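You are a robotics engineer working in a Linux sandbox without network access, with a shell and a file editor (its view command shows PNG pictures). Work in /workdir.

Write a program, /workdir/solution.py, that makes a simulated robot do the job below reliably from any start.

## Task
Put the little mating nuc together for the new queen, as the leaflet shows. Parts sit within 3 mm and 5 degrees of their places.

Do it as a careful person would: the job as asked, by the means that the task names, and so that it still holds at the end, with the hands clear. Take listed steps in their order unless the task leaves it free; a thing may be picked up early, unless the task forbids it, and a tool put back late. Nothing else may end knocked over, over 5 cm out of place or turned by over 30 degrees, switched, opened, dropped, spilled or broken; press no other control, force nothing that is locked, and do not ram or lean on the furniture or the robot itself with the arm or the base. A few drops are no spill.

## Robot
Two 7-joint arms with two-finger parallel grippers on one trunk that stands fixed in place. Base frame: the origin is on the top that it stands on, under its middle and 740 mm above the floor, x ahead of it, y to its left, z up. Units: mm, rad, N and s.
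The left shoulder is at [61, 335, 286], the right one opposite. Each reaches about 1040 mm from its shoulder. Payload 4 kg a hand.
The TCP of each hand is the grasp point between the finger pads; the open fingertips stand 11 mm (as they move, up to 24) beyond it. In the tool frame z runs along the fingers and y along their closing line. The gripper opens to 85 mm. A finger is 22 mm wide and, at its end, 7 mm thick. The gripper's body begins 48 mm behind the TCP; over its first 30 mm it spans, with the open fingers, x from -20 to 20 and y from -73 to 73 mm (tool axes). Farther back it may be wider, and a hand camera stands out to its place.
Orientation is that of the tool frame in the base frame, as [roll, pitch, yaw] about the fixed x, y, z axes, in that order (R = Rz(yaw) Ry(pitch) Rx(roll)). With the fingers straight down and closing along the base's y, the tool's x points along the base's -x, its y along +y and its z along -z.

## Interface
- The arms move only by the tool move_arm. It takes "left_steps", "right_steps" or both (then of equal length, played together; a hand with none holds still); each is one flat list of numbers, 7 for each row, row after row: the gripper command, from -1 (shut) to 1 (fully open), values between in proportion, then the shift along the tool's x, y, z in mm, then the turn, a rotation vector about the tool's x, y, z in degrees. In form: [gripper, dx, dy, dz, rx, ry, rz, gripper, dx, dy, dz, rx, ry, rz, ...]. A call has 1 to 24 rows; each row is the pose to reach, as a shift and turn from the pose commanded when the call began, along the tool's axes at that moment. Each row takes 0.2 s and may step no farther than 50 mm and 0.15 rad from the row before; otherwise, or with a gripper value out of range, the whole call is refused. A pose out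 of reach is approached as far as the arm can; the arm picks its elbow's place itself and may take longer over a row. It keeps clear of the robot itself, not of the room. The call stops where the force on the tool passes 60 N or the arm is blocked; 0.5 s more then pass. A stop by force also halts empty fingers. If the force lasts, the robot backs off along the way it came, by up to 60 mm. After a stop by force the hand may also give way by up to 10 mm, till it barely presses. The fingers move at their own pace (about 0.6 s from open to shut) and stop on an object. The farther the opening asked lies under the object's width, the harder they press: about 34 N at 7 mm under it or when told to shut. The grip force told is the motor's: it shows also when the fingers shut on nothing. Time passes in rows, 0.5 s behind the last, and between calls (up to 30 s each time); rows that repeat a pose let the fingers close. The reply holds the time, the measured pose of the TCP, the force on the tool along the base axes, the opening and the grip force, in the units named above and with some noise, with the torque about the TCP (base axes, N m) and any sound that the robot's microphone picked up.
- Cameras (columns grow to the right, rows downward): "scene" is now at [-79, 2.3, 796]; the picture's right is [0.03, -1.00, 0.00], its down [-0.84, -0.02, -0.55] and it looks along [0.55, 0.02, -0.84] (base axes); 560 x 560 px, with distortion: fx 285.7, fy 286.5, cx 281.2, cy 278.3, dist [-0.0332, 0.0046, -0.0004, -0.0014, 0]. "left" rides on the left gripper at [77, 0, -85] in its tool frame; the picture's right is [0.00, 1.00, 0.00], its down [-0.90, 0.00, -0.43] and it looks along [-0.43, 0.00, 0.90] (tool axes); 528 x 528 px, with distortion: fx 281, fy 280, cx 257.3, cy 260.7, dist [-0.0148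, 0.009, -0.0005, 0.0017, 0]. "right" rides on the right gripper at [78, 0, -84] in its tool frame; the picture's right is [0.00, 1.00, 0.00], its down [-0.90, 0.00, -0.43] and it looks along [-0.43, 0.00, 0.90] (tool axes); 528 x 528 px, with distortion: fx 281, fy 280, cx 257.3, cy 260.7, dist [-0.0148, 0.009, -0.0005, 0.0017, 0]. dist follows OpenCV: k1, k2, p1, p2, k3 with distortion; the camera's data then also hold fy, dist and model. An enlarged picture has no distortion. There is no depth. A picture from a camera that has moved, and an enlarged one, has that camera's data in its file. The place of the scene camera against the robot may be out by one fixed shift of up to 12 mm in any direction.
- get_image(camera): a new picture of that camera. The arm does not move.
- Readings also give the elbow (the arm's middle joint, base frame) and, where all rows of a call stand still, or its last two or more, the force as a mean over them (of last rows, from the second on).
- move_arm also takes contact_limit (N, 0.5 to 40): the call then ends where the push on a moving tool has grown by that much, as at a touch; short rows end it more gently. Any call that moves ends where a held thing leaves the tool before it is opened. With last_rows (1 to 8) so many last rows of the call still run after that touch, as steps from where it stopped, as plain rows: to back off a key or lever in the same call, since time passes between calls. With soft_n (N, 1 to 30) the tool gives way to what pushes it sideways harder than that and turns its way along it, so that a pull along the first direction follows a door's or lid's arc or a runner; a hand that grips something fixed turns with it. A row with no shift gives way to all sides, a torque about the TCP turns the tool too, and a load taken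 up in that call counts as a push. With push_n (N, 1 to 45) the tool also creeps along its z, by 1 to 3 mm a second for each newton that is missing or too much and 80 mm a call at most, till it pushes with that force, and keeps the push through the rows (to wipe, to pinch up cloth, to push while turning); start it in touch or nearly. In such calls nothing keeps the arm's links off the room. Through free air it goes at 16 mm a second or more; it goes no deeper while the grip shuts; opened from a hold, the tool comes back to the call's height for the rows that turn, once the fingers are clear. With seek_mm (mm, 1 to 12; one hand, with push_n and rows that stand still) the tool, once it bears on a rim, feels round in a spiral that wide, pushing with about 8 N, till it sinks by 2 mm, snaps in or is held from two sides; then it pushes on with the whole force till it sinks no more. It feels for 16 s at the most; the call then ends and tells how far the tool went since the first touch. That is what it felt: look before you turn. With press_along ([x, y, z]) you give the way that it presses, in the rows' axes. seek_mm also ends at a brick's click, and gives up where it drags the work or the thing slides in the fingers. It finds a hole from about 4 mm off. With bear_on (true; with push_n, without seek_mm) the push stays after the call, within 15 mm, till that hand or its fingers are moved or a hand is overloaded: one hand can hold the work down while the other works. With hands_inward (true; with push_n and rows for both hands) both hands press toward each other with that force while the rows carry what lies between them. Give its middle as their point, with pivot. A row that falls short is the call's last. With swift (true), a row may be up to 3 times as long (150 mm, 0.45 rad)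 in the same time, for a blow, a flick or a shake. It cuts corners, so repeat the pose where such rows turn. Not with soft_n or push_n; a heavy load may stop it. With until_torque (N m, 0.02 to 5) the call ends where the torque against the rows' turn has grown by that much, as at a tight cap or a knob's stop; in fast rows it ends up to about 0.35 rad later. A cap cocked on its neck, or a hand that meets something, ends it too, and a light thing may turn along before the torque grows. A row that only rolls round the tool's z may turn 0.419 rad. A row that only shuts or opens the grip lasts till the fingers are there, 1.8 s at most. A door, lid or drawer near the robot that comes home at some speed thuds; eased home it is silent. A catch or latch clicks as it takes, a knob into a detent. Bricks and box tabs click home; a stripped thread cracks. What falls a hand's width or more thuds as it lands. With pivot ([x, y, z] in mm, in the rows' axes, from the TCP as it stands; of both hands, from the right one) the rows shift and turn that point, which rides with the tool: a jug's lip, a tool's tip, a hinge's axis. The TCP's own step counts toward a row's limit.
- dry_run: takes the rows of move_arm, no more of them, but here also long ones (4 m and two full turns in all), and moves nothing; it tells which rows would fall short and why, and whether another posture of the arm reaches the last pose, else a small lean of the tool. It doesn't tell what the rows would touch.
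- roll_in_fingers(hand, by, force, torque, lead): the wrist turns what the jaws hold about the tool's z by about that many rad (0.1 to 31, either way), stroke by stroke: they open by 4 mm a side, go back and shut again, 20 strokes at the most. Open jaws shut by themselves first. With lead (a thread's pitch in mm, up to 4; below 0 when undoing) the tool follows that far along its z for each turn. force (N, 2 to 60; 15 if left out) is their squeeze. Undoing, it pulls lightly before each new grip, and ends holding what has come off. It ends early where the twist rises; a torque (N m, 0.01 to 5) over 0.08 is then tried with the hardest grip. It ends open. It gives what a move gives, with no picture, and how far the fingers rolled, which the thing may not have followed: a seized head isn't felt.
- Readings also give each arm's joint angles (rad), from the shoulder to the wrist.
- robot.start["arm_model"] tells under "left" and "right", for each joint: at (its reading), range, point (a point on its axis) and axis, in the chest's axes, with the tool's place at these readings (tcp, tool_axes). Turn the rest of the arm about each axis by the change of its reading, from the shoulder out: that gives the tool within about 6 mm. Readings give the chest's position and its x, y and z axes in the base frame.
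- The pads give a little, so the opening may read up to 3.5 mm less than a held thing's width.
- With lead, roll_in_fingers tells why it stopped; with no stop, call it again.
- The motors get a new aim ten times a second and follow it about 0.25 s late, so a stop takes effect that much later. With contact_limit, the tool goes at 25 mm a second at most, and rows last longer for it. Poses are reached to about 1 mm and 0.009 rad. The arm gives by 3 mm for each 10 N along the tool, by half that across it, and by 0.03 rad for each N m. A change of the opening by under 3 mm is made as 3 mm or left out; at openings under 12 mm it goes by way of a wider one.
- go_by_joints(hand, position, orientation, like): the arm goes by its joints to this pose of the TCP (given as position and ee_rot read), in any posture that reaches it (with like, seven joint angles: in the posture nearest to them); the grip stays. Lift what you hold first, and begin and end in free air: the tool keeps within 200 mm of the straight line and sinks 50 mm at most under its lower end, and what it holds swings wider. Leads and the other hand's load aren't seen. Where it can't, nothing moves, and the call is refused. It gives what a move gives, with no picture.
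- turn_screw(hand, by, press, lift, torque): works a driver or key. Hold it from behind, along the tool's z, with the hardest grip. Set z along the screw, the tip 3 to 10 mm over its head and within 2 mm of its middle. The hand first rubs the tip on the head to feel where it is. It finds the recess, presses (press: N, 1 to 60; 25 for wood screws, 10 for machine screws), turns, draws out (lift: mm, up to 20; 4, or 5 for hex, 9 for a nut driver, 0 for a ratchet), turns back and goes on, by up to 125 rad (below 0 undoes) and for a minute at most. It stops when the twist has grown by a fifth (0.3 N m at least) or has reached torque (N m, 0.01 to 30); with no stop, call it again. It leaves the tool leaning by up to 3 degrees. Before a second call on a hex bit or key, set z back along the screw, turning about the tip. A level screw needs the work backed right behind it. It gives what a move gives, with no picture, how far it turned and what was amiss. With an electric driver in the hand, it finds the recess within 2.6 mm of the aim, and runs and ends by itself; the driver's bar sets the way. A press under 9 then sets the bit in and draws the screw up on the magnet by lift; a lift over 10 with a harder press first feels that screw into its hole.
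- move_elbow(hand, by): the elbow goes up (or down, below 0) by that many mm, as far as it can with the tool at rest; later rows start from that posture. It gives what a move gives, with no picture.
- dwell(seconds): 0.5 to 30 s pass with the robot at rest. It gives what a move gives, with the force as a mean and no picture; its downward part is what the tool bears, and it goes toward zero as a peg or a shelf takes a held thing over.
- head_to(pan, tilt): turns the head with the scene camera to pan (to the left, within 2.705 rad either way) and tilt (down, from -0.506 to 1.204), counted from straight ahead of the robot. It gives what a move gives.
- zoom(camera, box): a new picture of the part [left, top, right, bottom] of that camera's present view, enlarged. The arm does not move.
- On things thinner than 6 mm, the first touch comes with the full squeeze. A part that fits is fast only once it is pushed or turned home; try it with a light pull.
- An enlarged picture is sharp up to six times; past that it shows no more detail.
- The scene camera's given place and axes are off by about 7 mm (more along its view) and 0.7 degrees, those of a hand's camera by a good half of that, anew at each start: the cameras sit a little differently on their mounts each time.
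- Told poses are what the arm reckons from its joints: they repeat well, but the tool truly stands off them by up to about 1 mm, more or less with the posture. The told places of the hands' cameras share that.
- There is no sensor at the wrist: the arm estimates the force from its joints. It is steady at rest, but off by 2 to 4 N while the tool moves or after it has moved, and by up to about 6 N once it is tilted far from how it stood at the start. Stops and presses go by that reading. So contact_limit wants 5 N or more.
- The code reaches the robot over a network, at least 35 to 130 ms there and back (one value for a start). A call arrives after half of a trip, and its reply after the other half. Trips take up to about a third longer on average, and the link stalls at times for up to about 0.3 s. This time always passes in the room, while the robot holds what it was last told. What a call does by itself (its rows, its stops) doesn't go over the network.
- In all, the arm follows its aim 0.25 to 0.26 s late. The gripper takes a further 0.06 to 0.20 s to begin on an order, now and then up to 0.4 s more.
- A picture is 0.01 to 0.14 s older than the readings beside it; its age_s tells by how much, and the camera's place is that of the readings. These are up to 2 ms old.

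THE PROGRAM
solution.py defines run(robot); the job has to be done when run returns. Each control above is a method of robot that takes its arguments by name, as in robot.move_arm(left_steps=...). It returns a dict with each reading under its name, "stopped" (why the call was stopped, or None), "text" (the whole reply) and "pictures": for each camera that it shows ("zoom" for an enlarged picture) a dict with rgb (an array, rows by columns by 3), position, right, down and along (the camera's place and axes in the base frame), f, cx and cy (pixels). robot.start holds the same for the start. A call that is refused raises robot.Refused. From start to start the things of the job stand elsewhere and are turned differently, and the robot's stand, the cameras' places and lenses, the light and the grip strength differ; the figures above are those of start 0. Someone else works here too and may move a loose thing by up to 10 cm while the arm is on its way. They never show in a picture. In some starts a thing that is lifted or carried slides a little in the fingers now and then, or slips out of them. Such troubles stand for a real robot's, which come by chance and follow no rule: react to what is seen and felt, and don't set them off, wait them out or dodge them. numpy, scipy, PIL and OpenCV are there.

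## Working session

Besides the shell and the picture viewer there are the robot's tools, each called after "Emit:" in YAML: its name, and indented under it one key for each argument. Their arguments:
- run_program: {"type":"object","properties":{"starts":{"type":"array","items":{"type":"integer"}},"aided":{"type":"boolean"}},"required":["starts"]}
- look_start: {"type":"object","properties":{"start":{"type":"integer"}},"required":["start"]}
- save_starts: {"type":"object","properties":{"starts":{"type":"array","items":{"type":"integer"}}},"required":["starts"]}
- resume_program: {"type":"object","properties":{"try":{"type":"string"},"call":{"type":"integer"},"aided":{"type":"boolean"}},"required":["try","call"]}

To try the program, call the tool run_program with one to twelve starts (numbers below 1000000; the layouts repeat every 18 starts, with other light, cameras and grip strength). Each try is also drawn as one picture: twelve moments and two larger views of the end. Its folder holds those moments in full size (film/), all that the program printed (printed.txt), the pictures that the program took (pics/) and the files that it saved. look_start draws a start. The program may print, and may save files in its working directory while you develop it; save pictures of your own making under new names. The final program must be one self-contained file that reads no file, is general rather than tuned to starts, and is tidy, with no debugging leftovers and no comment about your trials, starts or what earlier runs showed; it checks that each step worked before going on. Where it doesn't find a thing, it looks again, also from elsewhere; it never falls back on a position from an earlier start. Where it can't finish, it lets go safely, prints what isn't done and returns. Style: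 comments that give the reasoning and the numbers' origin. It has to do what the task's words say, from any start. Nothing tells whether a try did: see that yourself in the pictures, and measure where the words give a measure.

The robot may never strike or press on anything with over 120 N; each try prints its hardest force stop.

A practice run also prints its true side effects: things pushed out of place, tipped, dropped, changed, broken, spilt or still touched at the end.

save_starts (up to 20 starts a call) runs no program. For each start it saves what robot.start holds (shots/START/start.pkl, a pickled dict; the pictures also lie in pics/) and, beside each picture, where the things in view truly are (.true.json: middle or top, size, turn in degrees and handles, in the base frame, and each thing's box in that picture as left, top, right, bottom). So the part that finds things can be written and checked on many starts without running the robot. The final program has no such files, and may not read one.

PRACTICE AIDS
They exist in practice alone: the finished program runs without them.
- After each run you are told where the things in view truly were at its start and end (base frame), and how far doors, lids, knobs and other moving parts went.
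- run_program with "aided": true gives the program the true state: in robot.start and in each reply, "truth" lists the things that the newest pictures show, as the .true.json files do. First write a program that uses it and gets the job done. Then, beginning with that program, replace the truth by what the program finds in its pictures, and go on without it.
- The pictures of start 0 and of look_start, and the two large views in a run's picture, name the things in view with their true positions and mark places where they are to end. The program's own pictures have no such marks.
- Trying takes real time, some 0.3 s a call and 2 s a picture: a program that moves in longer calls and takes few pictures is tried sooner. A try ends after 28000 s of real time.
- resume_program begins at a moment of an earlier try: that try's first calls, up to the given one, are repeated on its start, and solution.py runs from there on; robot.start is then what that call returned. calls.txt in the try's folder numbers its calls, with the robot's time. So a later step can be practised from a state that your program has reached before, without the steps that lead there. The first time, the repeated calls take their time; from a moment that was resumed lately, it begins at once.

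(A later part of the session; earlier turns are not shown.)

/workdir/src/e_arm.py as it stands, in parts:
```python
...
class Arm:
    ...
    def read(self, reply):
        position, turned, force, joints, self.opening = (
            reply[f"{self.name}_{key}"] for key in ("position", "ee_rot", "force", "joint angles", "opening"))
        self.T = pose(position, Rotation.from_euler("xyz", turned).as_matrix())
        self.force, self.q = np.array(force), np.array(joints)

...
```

```bash
cd /workdir; export OMP_NUM_THREADS=1 OPENBLAS_NUM_THREADS=1; (python q25.py a 11 141 148 149 3 9 21 > /tmp/a.txt &  python q25.py a 36 47 56 62 70 89 91 196 > /tmp/b.txt; wait); cat /tmp/a.txt /tmp/b.txt | grep -v "no q"
```

```text
11 019_start69 feeder true [ 157. -153.    9.] 0 [ 0.    0.    0.   -0.11  0.    0.   -0.19]
     [173. -69.   7.] 9 [0.   0.   0.   0.15 0.   0.04 0.34]
     [175. -68.  83.] 180 [0.   0.   0.   0.11 0.   0.02 0.22]
     [431. 428.  41.] 51 [-0.    0.    0.    0.    0.    0.05  0.29]
     [208. -66.  37.] 90 [ 0.    0.    0.    0.01  0.   -0.    0.3 ]
141 025_start103 feeder true [153. -62.   8.] 15 [0.   0.   0.05 0.07 0.   0.09 0.19]
     [409. 364. 113.] 71 [0.   0.   0.   0.   0.   0.   0.51]
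     [419. 402. 139.] 90 [0.  0.  0.  0.  0.  0.  0.5]
     [402. 375. 108.] 64 [0.   0.   0.   0.   0.   0.   0.49]
     [410. 465.  61.] 90 [-0.02  0.    0.    0.    0.    0.    0.51]
148 025_start103 feeder true [153. -62.   8.] 15 [0.   0.35 0.   0.   0.   0.   0.21]
     [930. 503.  95.] 10 [0.   0.   0.   0.   0.   0.23 0.24]
     [891. 476. 111.] 10 [0.   0.   0.   0.   0.   0.21 0.22]
     [989. 516. 149.] 133 [0.   0.   0.   0.   0.   0.15 0.28]
     [146. -56.   9.] 0 [0.   0.32 0.   0.   0.   0.   0.1 ]
149 025_start103 feeder true [153. -62.   8.] 15 [0.   0.32 0.   0.   0.   0.   0.2 ]
     [940. 590. 110.] 89 [0.   0.   0.   0.   0.   0.19 0.28]
     [949. 554. 128.] 99 [0.   0.   0.   0.   0.   0.12 0.31]
     [949. 446. 116.] 8 [0.   0.   0.   0.   0.   0.18 0.24]
     [865. 491. 187.] 115 [0.   0.   0.   0.   0.   0.09 0.33]
3 019_start67 comb frame true [384.   4.  94.] 41 [0.16 0.11]
     [601.  29. 100.] 13 [ 0.26 -0.  ]
     [662. -44. 102.] 86 [0.24 0.  ]
     [672. -67. 103.] 88 [0.24 0.  ]
     [664.   7. 170.] 119 [0.23 0.  ]
9 019_start68 comb frame true [540. -68.  22.] 24 [0.2  0.07]
     [570. -37.  89.] 40 [0.14 0.11]
     [658. -92. 234.] 134 [0.03 0.21]
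     [ 658. -125.  146.] 73 [0.04 0.18]
     [664. -91. 225.] 113 [0.02 0.2 ]
21 019_start70 comb frame true [461.  20.  62.] 80 [ 0.13  0.01  0.42  0.    0.    0.   -0.  ]
     [690. 210. 102.] 165 [0.12 0.   0.15 0.16 0.04 0.06 0.06]
     [624. 175. 105.] 143 [0.08 0.03 0.03 0.12 0.08 0.16 0.06]
     [683. 234.  87.] 180 [0.12 0.01 0.1  0.17 0.04 0.03 0.05]
     [641. 170.  99.] 131 [0.09 0.   0.06 0.14 0.05 0.14 0.02]
36 023_start78 cell plug true [545. -46.  10.] 1 [0.   0.51 0.06 0.16 0.37 0.64 0.52]
     [536. -44.  13.] 28 [0.   0.71 0.01 0.32 0.61 0.65 0.72]
     [540. -41.  12.] 28 [0.   0.65 0.01 0.26 0.58 0.76 0.73]
     [543. -46.  55.] 173 [0.   0.77 0.   0.29 0.54 0.6  0.75]
     [529. -54.  39.] 119 [ 0.    0.76 -0.01  0.36  0.49  0.6   0.76]
47 023_start80 cell plug true [574.  20.  15.] 72 [ 0.   -0.3   0.   -0.15 -0.21 -0.02 -0.22]
     [564.  -5.  19.] 73 [0.   0.69 0.   0.2  0.68 0.   0.53]
     [525.  -0.  21.] 90 [0.   0.67 0.   0.23 0.68 0.   0.44]
     [527.  -7.  15.] 29 [0.   0.68 0.   0.24 0.59 0.   0.51]
     [541.  15.  16.] 70 [0.   0.63 0.   0.19 0.68 0.   0.47]
56 023_start81 cell plug true [519. 166.  15.] 72 [-0.27  0.    0.    0.    0.   -0.    0.  ]
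     [516. 150.  44.] 130 [0.58 0.   0.   0.   0.   0.5  0.  ]
     [516. 186.  33.] 108 [0.75 0.   0.   0.   0.   0.32 0.  ]
     [530. 186.  22.] 66 [0.59 0.   0.   0.   0.   0.47 0.  ]
     [506. 188.  39.] 98 [0.62 0.   0.   0.   0.   0.37 0.  ]
62 023_start81 entrance slide true [ 404. -210.   11.] 90 [-0.46 -0.37 -0.19 -0.36  0.    0.   -0.38]
     [ 364. -116.   10.] 90 [0.84 0.68 0.61 0.58 0.   0.   0.72]
     [ 437. -127.   10.] 90 [0.87 0.65 0.53 0.57 0.   0.   0.67]
     [ 361. -116.   22.] 91 [0.76 0.69 0.59 0.53 0.   0.   0.71]
     [ 367. -137.   23.] 92 [0.64 0.6  0.49 0.46 0.   0.   0.64]
70 023_start82 cell plug true [511.  17.  22.] 92 [0. 0.]
     [587. -51. 141.] 93 [-0.05  0.18]
     [550. -75. 156.] 108 [0.   0.11]
     [648.   1. 130.] 45 [-0.19  0.28]
     [563. -76. 132.] 42 [0.   0.09]
89 024_start86 entrance slide true [659. -94.   1.] 62 [0.   0.1  0.   0.48 0.13 0.   0.18]
     [255. 468.  10.] 71 [0.5  0.45 0.   0.   0.   0.33 0.08]
     [286. 517.  29.] 95 [0.36 0.43 0.   0.   0.   0.48 0.08]
     [229. 590.  55.] 94 [0.31 0.42 0.   0.   0.   0.54 0.  ]
     [224. 480.  29.] 90 [ 0.42  0.4   0.    0.    0.    0.51 -0.07]
91 024_start86 entrance slide true [659. -94.   1.] 62 [0. 0.]
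     [618.  56.  10.] 71 [0. 0.]
     [662.  95.  10.] 71 [-0.02  0.  ]
     [648.  76.  10.] 71 [-0.03  0.  ]
     [634.  87.  10.] 71 [-0.03  0.  ]
196 025_start99 cell plug true [519. 168.   9.] 1 [0.   0.4  0.45 0.   0.   0.44 0.  ]
     [522. 159.  12.] 32 [0.   0.68 0.65 0.   0.   0.7  0.  ]
     [522. 190.  21.] 69 [0.   0.7  0.61 0.   0.   0.7  0.  ]
     [511. 165.  15.] 29 [0.   0.67 0.63 0.   0.   0.67 0.  ]
     [512. 166.   7.] 28 [0.   0.68 0.54 0.   0.   0.69 0.  ]
```

```bash
cd /workdir; python - <<'E'
import re,glob
from collections import defaultdict
S=defaultdict(list)
for f in sorted(glob.glob('runs/02*/log.txt')+glob.glob('runs/01[7-9]*/log.txt')):
    L=open(f).read().split('\n'); last={}
    for l in L:
        m=re.match(r'   best (.*) inspect<find\S* ([\d.]+)',l)
        if m: last[m[1]]=float(m[2])
        m=re.match(r'   track (\D+) [\d.]+ d.*slid',l)
        if m and m[1] in last: S[m[1]].append(last.pop(m[1]))
for k,v in S.items(): print(k,len(v),sorted(v)[:14])
E
export OMP_NUM_THREADS=1 OPENBLAS_NUM_THREADS=1; python lg.py 025_start99 10-11 60 | cut -c1-200
```

```text
feeder 12 [0.43, 0.51, 0.51, 0.56, 0.58, 0.59, 0.59, 0.61, 0.61, 0.62, 0.62, 0.65]
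comb frame 28 [0.27, 0.29, 0.3, 0.38, 0.39, 0.4, 0.46, 0.46, 0.52, 0.52, 0.52, 0.53, 0.53, 0.54]
queen excluder 10 [0.27, 0.29, 0.35, 0.39, 0.49, 0.52, 0.54, 0.56, 0.57, 0.58]
vent slide 31 [0.28, 0.51, 0.52, 0.55, 0.57, 0.58, 0.6, 0.61, 0.62, 0.63, 0.63, 0.63, 0.63, 0.64]
entrance slide 32 [0.47, 0.51, 0.51, 0.59, 0.61, 0.62, 0.63, 0.65, 0.65, 0.65, 0.66, 0.66, 0.68, 0.69]
cork 3 [0.59, 0.65, 0.67]
cell plug 12 [0.4, 0.47, 0.52, 0.52, 0.55, 0.56, 0.59, 0.6, 0.64, 0.64, 0.66, 0.69]
crown board 3 [0.72, 0.72, 0.76]
roof 5 [0.43, 0.49, 0.53, 0.61, 0.66]

roof
== plan roof left w 16 32 cost 0.0 (0.0 0.0 61.4|180.0 0.0 180.0) lean 1 0.1s
#309 t519 l travel<reach_for n=11 err [ 0.6 -0.4 0. ] 0.27 F [ 2.3 1.6 -2.6] o31.5  v109l 0.58 d1.4 (394.6 382.1 8.9|-0.1 0.0 -86.6) inbody (281.9 20.2 -0.3|-0.1 -0.1 -176.7)
#311 t520 l close_on n=2 err [-0.1 0.3 -0.1] 0.25 F [ 1. 1.7 -3.6] o31.5 
#312 t521 l feel_to n=5 err [ 0.1 -0.8 0.7] 0.11 F [ 0.7 1. -2.7] o31.5 
#313 t522 l jaws n=1 err [0. 0. 0.1] 0.11 F [ 1.2 0.6 -3. ] o16.0 
#314 t524 l feel_to n=3 err [ 0. 0.7 -0.8] 0.11 F [ 0.8 1.4 -3. ] o16.0 
#315 t525 l travel n=1 err [-0.4 -0.3 0.3] 0.11 F [ 1.8 0.9 -1.9] o16.0  v110l 0.55 d0.6 slid (0.2 0.1 0.7|-0.0 0.2 0.0) inbody (281.2 20.6 27.1|-0.2 0.0 -176.5)
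#317 t528 l travel n=11 err [-0.5 -0.6 -1.1] 0.12 F [ 0. 1.5 -3.8] o16.0  v111l v112r |b 0.49 d1.6 0.43 d0.2 JOINT slid (0.3 0.0 0.7|-0.1 0.1 0.0) inbody (1.6 -0.1 151.3|0.1 0.1 179.9)
#321 t534 l feel_to<lower n=8 err [ 0.2 -0.4 -1. ] 0.11 F [ 1.5 1.6 -3.6] o16.0  v113l v114r |b 0.37 d12.4
#324 t536 l rise_to n=4 err [0.6 0.7 0.8] 0.13 F [ 1.5 1.4 -3.6] o16.0 
!!!! Trouble('the nuc body is not where it was')

roof v115r v116r
 best nuc body inspect 0.65 0.65 0.65 0.52 0.52 0.52 (415.5 99.6 8.8|0.1 -0.0 90.1)
#333 t562 l travel n=8 err [ 0.2 1.7 -0. ] 0.24 F [-0.2 -0.3 -3.8] o16.0  v117l v118r |b 0.49 d1.0 0.50 d0.2 JOINT slid (0.3 -0.0 0.8|-0.0 0.2 -0.0) inbody (3.1 -1.1 152.1|0.1 0.1 -180.0)
#337 t568 l feel_to<lower n=8 err [-1.3 -1.2 -0.6] 0.13 F [ 0.1 1.1 -3.2] o16.0  v119l v120r |b 0.36 d17.7
#340 t570 l rise_to n=4 err [0.9 0.4 0.4] 0.46 F [ 0.1 1.5 -4.5] o16.0 
!!!! Trouble('the nuc body is not where it was')
```

```bash
cd /workdir; export OMP_NUM_THREADS=1 OPENBLAS_NUM_THREADS=1; python ov.py 025_start99 big 112 114 118 120; grep -c "" /dev/null; grep -h "track nuc body" runs/02[45]*/log.txt | awk '{d=substr($5,2); if (d>4) n++; t++} END {print n,t}'
```

```text
0
9 1060
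```

View /workdir/m.png

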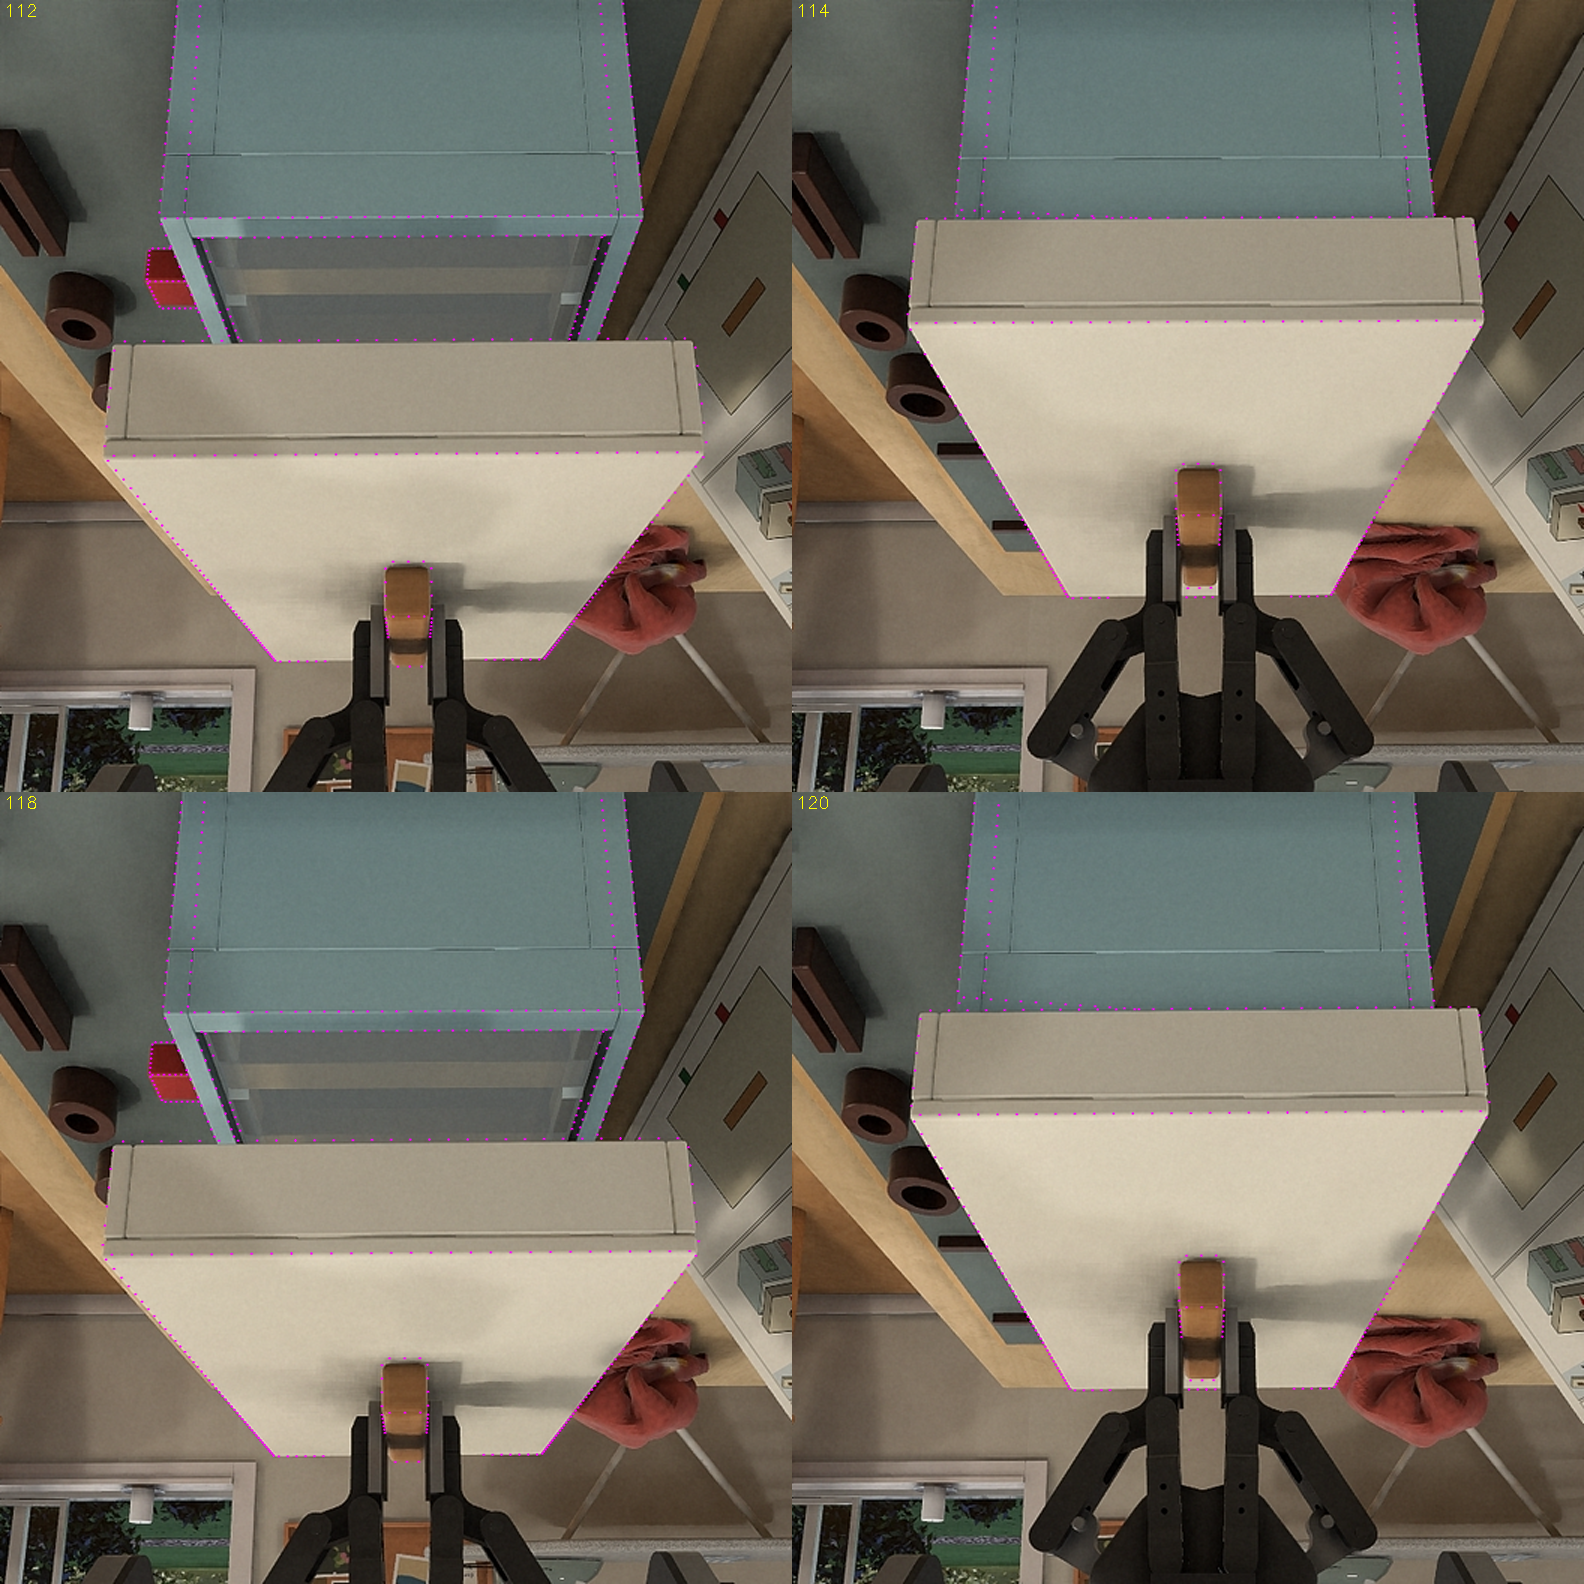

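```bash
cd /workdir; export OMP_NUM_THREADS=1 OPENBLAS_NUM_THREADS=1; python lg.py 025_start101 0-7 120 | cut -c1-170 | grep -v "^ best.*inspect 0... 0... 0... 0... 0... " | awk '/inspect/{l=$0;next} {if(l)print l; l=""; print}'
```

```text
queen excluder
== plan queen excluder left w 12 28 cost 0.0 (0.0 0.0 101.5|180.0 0.0 90.0) lean 2 0.2s
#27 t94 l travel<reach_for n=44 err [ 0.9 -0.1 0.6] 0.32 F [1.8 2.4 0. ] o28.0  v9l 0.65 d0.6 (276.3 -275.6 8.4|0.2 2.0 45.0) inbody (169.4 -297.1 -0.7|0.2 2.1 98.6)
#29 t96 l close_on n=2 err [-0.6 0.4 -0.9] 0.39 F [1.1 2. 1.4] o28.0 
#30 t97 l feel_to n=5 err [ 0.5 -0.1 0.2] 0.00 F [ 1.5 0.7 -0.5] o28.0 
#31 t98 l jaws n=1 err [0. 0. 0.2] 0.11 F [ 1.8 0.8 -0.1] o12.0 
#32 t100 l feel_to n=3 err [-0.2 -0.2 0.1] 0.16 F [1.3 3.4 0.2] o12.0 
#33 t100 l travel n=1 err [-0.2 0. -0.4] 0.44 F [ 0.4 0.4 -1.7] o12.0  v10l 0.38 d0.2 slid (0.4 0.0 0.5|0.0 0.2 0.0) inbody (169.5 -296.3 25.8|-0.0 1.9 98.5)
#35 t102 l travel n=15 err [-151.1 -289.1 -3.9] 81.52 F [ 1.2 2.1 -2.4] o0.0 STOP exc
!!!! Trouble('the queen excluder has left the fingers')

queen excluder v11r v12r
 best queen excluder spot 0.61 0.51 0.50 0.23 0.23 0.20 0.01 (186.6 -321.0 7.2|56.6 -81.1 -104.4) v13r v14r
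 best queen excluder inspect 0.56 0.56 0.22 0.22 (186.7 -320.6 8.0|64.9 -81.6 -112.7)
== no plan 3.4s
== no plan 12.0s
!!!! Hemmed('there is no way to take the queen excluder and put it in')

queen excluder v15r v16r v17r v18l v19l v20l v21s
 best queen excluder spot 0.61 0.61 0.55 0.54 0.35 0.19 0.01 (186.5 -320.8 8.4|64.4 -81.4 -112.3) v22r v23r
 best queen excluder inspect 0.51 0.51 0.18 0.18 (186.9 -321.0 7.4|63.2 -81.4 -111.0)
== no plan 2.5s
== no plan 10.4s
#69 t222 l travel<make_room n=32 err [ 0.1 -0.9 0.4] 0.30 F [1. 0.1 0.7] o0.0 
#70 t225 l feel_to<make_room n=12 err [-0.4 1.4 0.1] 0.23 F [ 0. 0.7 -0.4] o0.0 
#71 t229 l feel_to<make_room n=17 err [ 2.2 -2.9 5.3] 0.67 F [ 2.2 -3.1 5.6] o0.0 
#72 t230 l make_room n=3 err [-1.1 1.9 -4.9] 0.64 F [ 1.3 0.9 -1.1] o0.0 
!!!! Hemmed('there is no way to take the queen excluder and put it in')

queen excluder v24r v25r
 best queen excluder inspect 0.54 0.54 0.20 0.18 (183.9 -314.2 7.7|64.0 -81.1 -112.5)
== no plan 2.6s
== no plan 11.3s
#80 t282 l travel<make_room n=21 err [-0.4 0.9 -1. ] 0.14 F [-0.4 4. -0.5] o0.0 
#81 t285 l feel_to<make_room n=12 err [-0.7 0.3 -0.5] 0.30 F [ 0.7 -1.3 0.5] o0.0 
#82 t290 l feel_to<make_room n=24 err [ 18.9 -30.4 6.5] 0.73 F [1.1 2.2 2.9] o0.0 STOP 20
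#83 t291 l make_room n=3 err [ 0. -0.7 -0.1] 0.06 F [-1.2 1.9 -1. ] o0.0 
!!!! Hemmed('there is no way to take the queen excluder and put it in')

queen excluder v26r v27r
 best queen excluder inspect 0.54 0.52 0.33 0.31 (173.9 -298.7 8.7|63.8 -80.5 -113.9)
== no plan 3.1s
== no plan 11.6s
#92 t344 l travel<make_room n=21 err [ 0.4 -0.3 -1. ] 0.29 F [ 1.8 1.6 -0.3] o0.0 
#93 t347 l feel_to<make_room n=12 err [3.2 0.1 7.9] 0.25 F [ 0.2 2.1 -0.4] o0.0 
#94 t350 l feel_to<make_room n=11 err [-0. 0.3 0. ] 0.46 F [ 1.9 0.7 -1.9] o0.0 
#95 t351 l make_room n=3 err [ 0.4 -0.5 0.5] 0.00 F [ 2.5 1.1 -1.8] o0.0 
!!!! Hemmed('there is no way to take the queen excluder and put it in')

queen excluder v28r v29r v30r v31l v32l v33l v34s
 best queen excluder spot 0.54 0.54 0.51 0.22 0.15 0.10 0.01 (173.6 -298.4 9.0|63.6 -80.3 -113.8) v35r v36r
 best queen excluder inspect 0.48 0.48 0.28 0.28 (174.0 -298.8 8.5|62.8 -80.3 -113.0)
== no plan 2.7s
== no plan 13.4s
#122 t449 l travel<make_room n=37 err [ 0.4 0.2 -1.3] 0.39 F [ 1.1 0.6 -0.5] o0.0 
#123 t452 l feel_to<make_room n=12 err [3.5 0.5 6. ] 0.51 F [1.7 0.7 0.6] o0.0 
#124 t453 l feel_to<make_room n=11 err [ -0.2 -42.1 0.8] 0.00 F [ 2. 0.3 -1.2] o0.0 
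#125 t455 l make_room n=3 err [ 0.2 0.5 -0.7] 0.00 F [-0.6 1.3 0.3] o0.0 
!!!! Hemmed('there is no way to take the queen excluder and put it in')

queen excluder v37r v38r
 best queen excluder inspect 0.25 0.25 0.08 0.08 (182.9 -291.1 10.5|65.0 -80.3 -115.2)
== no plan 2.8s
== no plan 14.4s
#134 t508 l travel<make_room n=21 err [ 0.7 -1.1 2. ] 0.31 F [1.1 0.4 2. ] o0.0 
#135 t511 l feel_to<make_room n=13 err [-1. 1.4 -2.9] 0.38 F [1.5 1.4 0.2] o0.0 
#136 t514 l feel_to<make_room n=10 err [ 1.2 -0.6 2.7] 0.14 F [ 2.5 -0.4 2.6] o0.0 
#137 t515 l make_room n=3 err [-0.9 0.6 -2.6] 0.10 F [ 0.5 0.1 -0.4] o0.0 
!!!! Hemmed('there is no way to take the queen excluder and put it in')

queen excluder v39r v40r
 best queen excluder inspect 0.29 0.27 0.12 0.11 (159.6 -261.0 9.5|-0.3 -86.5 -64.0)
== no plan 2.7s
== plan queen excluder left w 10 26 cost 7.0 (26.9 10.4 81.8|95.0 0.0 -87.3) lean 3 7.2s
#144 t545 l travel<reach_for n=19 err [ 2.1 -0.7 -0.8] 0.28 F [0.4 2.7 0.4] o26.0  v41l 0.57 d0.9 (160.3 -260.6 9.8|0.0 -86.5 -64.2) inbody (88.5 -381.5 0.7|-0.6 -86.6 -1
#146 t547 l close_on n=2 err [-0.5 -0.2 0.4] 0.23 F [0.8 2. 0.5] o26.0 
#147 t548 l feel_to n=5 err [ 1.2 0.3 -0.2] 0.00 F [1.4 1.7 0.7] o26.0 
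#148 t549 l feel_to n=1 err [-0.3 -0.4 0.1] 0.00 F [ 2. 1.1 -0.6] o26.0 
#149 t550 l feel_to n=4 err [-0.3 -0.8 2.5] 0.17 F [0.4 2.8 4. ] o26.0 
#150 t551 l close_on n=1 err [-0. -0. -1.] 0.16 F [0.7 2.9 1.7] o26.0 
#151 t552 l jaws n=1 err [0.7 0.1 1.2] 0.41 F [2.2 0.5 4.8] o12.4 
#152 t554 l feel_to n=3 err [-0.4 1.6 -3.4] 0.41 F [0.3 0.8 0.1] o12.0 
#153 t555 l travel n=1 err [0.6 0.2 0.4] 0.17 F [ 1.1 -0.4 0.4] o12.0  v42l 0.45 d0.5 slid (-0.2 0.1 -0.4|-0.0 -0.0 0.0) inbody (89.8 -380.9 28.4|-4.2 -87.1 -6.3)
#156 t561 l travel n=22 err [-0.1 0.1 -0.6] 0.33 F [-0.3 -1.7 1.1] o12.0  v43l 0.43 d0.2 slid (-0.4 0.1 -0.4|-0.0 -0.0 0.0) inbody (209.4 52.6 165.1|-15.5 -42.8 137.4)
#158 t564 r travel n=9 err [ 0. -0.8 -1.9] 0.40 F [ 1.7 -0.2 1.2] o24.0  v44r 0.60 d1.1 (581.6 -100.1 175.1|-15.7 -42.7 83.9) inbody (209.3 53.0 165.7|-15.7 -42.6 137.5)
#160 t565 r close_on n=2 err [-0.2 1. 0.8] 0.30 F [ 0.7 -0.7 -0.1] o24.0 
#161 t567 r feel_to n=5 err [ 0.4 -0.3 0.2] 0.00 F [1.1 0.1 0.7] o24.0 
#162 t568 r jaws n=1 err [0. 0.1 0. ] 0.11 F [0.8 0.7 1. ] o12.0 
#163 t569 l jaws n=1 err [0. 0.1 0. ] 0.00 F [-0.1 0.4 1.1] o22.4 
#164 t570 l hand_over n=4 err [-0.3 -0.4 1. ] 0.37 F [ 1.3 -1.3 -0.9] o22.0  v45r 0.62 d0.2 slid (-0.3 -0.0 0.1|0.0 -0.1 -0.0) inbody (209.8 52.7 165.5|-15.6 -42.5 137.2)
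#167 t579 r travel n=18 err [-0.8 0.5 0.7] 0.18 F [0.1 0.1 1.4] o12.0  v46r v47l |b 0.40 d0.6 0.52 d1.1 JOINT slid (0.1 0.1 -0.9|0.1 -0.1 -0.0) inbody (25.1 -0.7 131.5|0.
#171 t585 r feel_to<lower n=5 err [ 0. -0.3 -0.5] 0.11 F [0.1 0.4 0.9] o12.0  v48r v49r v50l |b 0.39 d0.9 0.55 d0.1 JOINT slid (0.1 0.1 -1.1|0.1 -0.1 0.0) inbody (26.3 -0
#175 t588 r feel_to<lower n=2 err [ 0.2 -0.1 0.1] 0.13 F [0.3 0.9 0.5] o12.0 
#176 t590 r feel_to<lower n=5 err [0.7 0.3 0. ] 0.11 F [0.4 0.8 1.1] o12.0  v51r v52l |b 0.36 d1.0 0.50 d0.1 JOINT slid (0.1 0.1 -0.9|0.1 -0.1 0.0) inbody (26.1 0.5 91.2|
#179 t593 r feel_to<lower n=6 err [-0.3 -0.1 -0.3] 0.11 F [ 0. -0.4 2. ] o12.0  v53r v54l |b 0.36 d1.0 0.50 d0.1 JOINT slid (0.1 0.0 -0.8|0.1 -0.2 0.0) inbody (26.0 -0.1 
#182 t597 r feel_to<lower n=12 err [ 0.2 -0.5 1.6] 0.29 F [-1.1 -0.6 3.8] o12.0 
 ENTRY queen excluder False (0.6 0.3 4.8|0.4 0.2 -0.1)
#183 t600 r rise_to n=10 err [-0.4 0.3 -0.8] 0.31 F [0.9 0.7 2.5] o12.0  v55r v56l |b 0.37 d0.8 0.55 d5.3 SLIP 4.3 JOINT slid (0.5 0.0 3.7|0.0 0.4 -0.0) inbody (25.8 -0.1
#186 t602 r feel_to n=2 err [ 0.2 0.7 -0. ] 0.03 F [0.9 0.9 1.5] o12.0  v57r v58l |b 0.40 d1.2 0.53 d0.1 JOINT slid (0.5 0.0 3.6|0.0 0.4 0.0) inbody (25.9 0.9 112.0|0.0 -
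#189 t605 r feel_to<lower n=2 err [ 0.6 -0.8 -0.1] 0.11 F [1.5 1.2 1.5] o12.0  v59r v60r v61l |b 0.38 d1.1 0.55 d0.2 JOINT slid (0.7 0.0 3.6|-0.0 0.4 0.0) inbody (26.8 -0
#193 t607 r feel_to<lower n=2 err [-0.4 0.7 -0.8] 0.00 F [1. 1.8 1.8] o12.0 
#194 t609 r feel_to<lower n=4 err [ 0.2 -0.6 0.6] 0.00 F [1.2 1.9 2. ] o12.0  v62r v63l |b 0.36 d1.2 0.51 d0.1 JOINT slid (0.6 0.0 3.6|0.0 0.4 -0.0) inbody (27.1 -0.1 91.
#197 t612 r feel_to<lower n=6 err [0.2 0.8 0.2] 0.11 F [1.3 0.5 1.4] o12.0  v64r v65l |b 0.36 d1.0 0.52 d0.2 JOINT slid (0.5 -0.0 3.7|0.0 0.4 0.0) inbody (25.6 0.6 74.2|-
#200 t616 r feel_to<lower n=12 err [-0.5 -0.3 -0. ] 0.14 F [ 0.5 -0.5 2.8] o12.0 
#201 t618 r feel_to<lower n=6 err [ 0.5 -0.1 4.5] 0.17 F [-0.3 0.2 2.2] o12.0 STOP 6 v66r 0.44 d0.1 slid (0.6 -0.0 3.7|0.0 0.4 -0.0) inbody (26.2 0.6 11.5|0.1 -0.0 -0.1)
```

```bash
cd /workdir; export OMP_NUM_THREADS=1 OPENBLAS_NUM_THREADS=1; python ov.py 025_start101 raw 13 14 26 37 39 41
```

```text
(no output)
```

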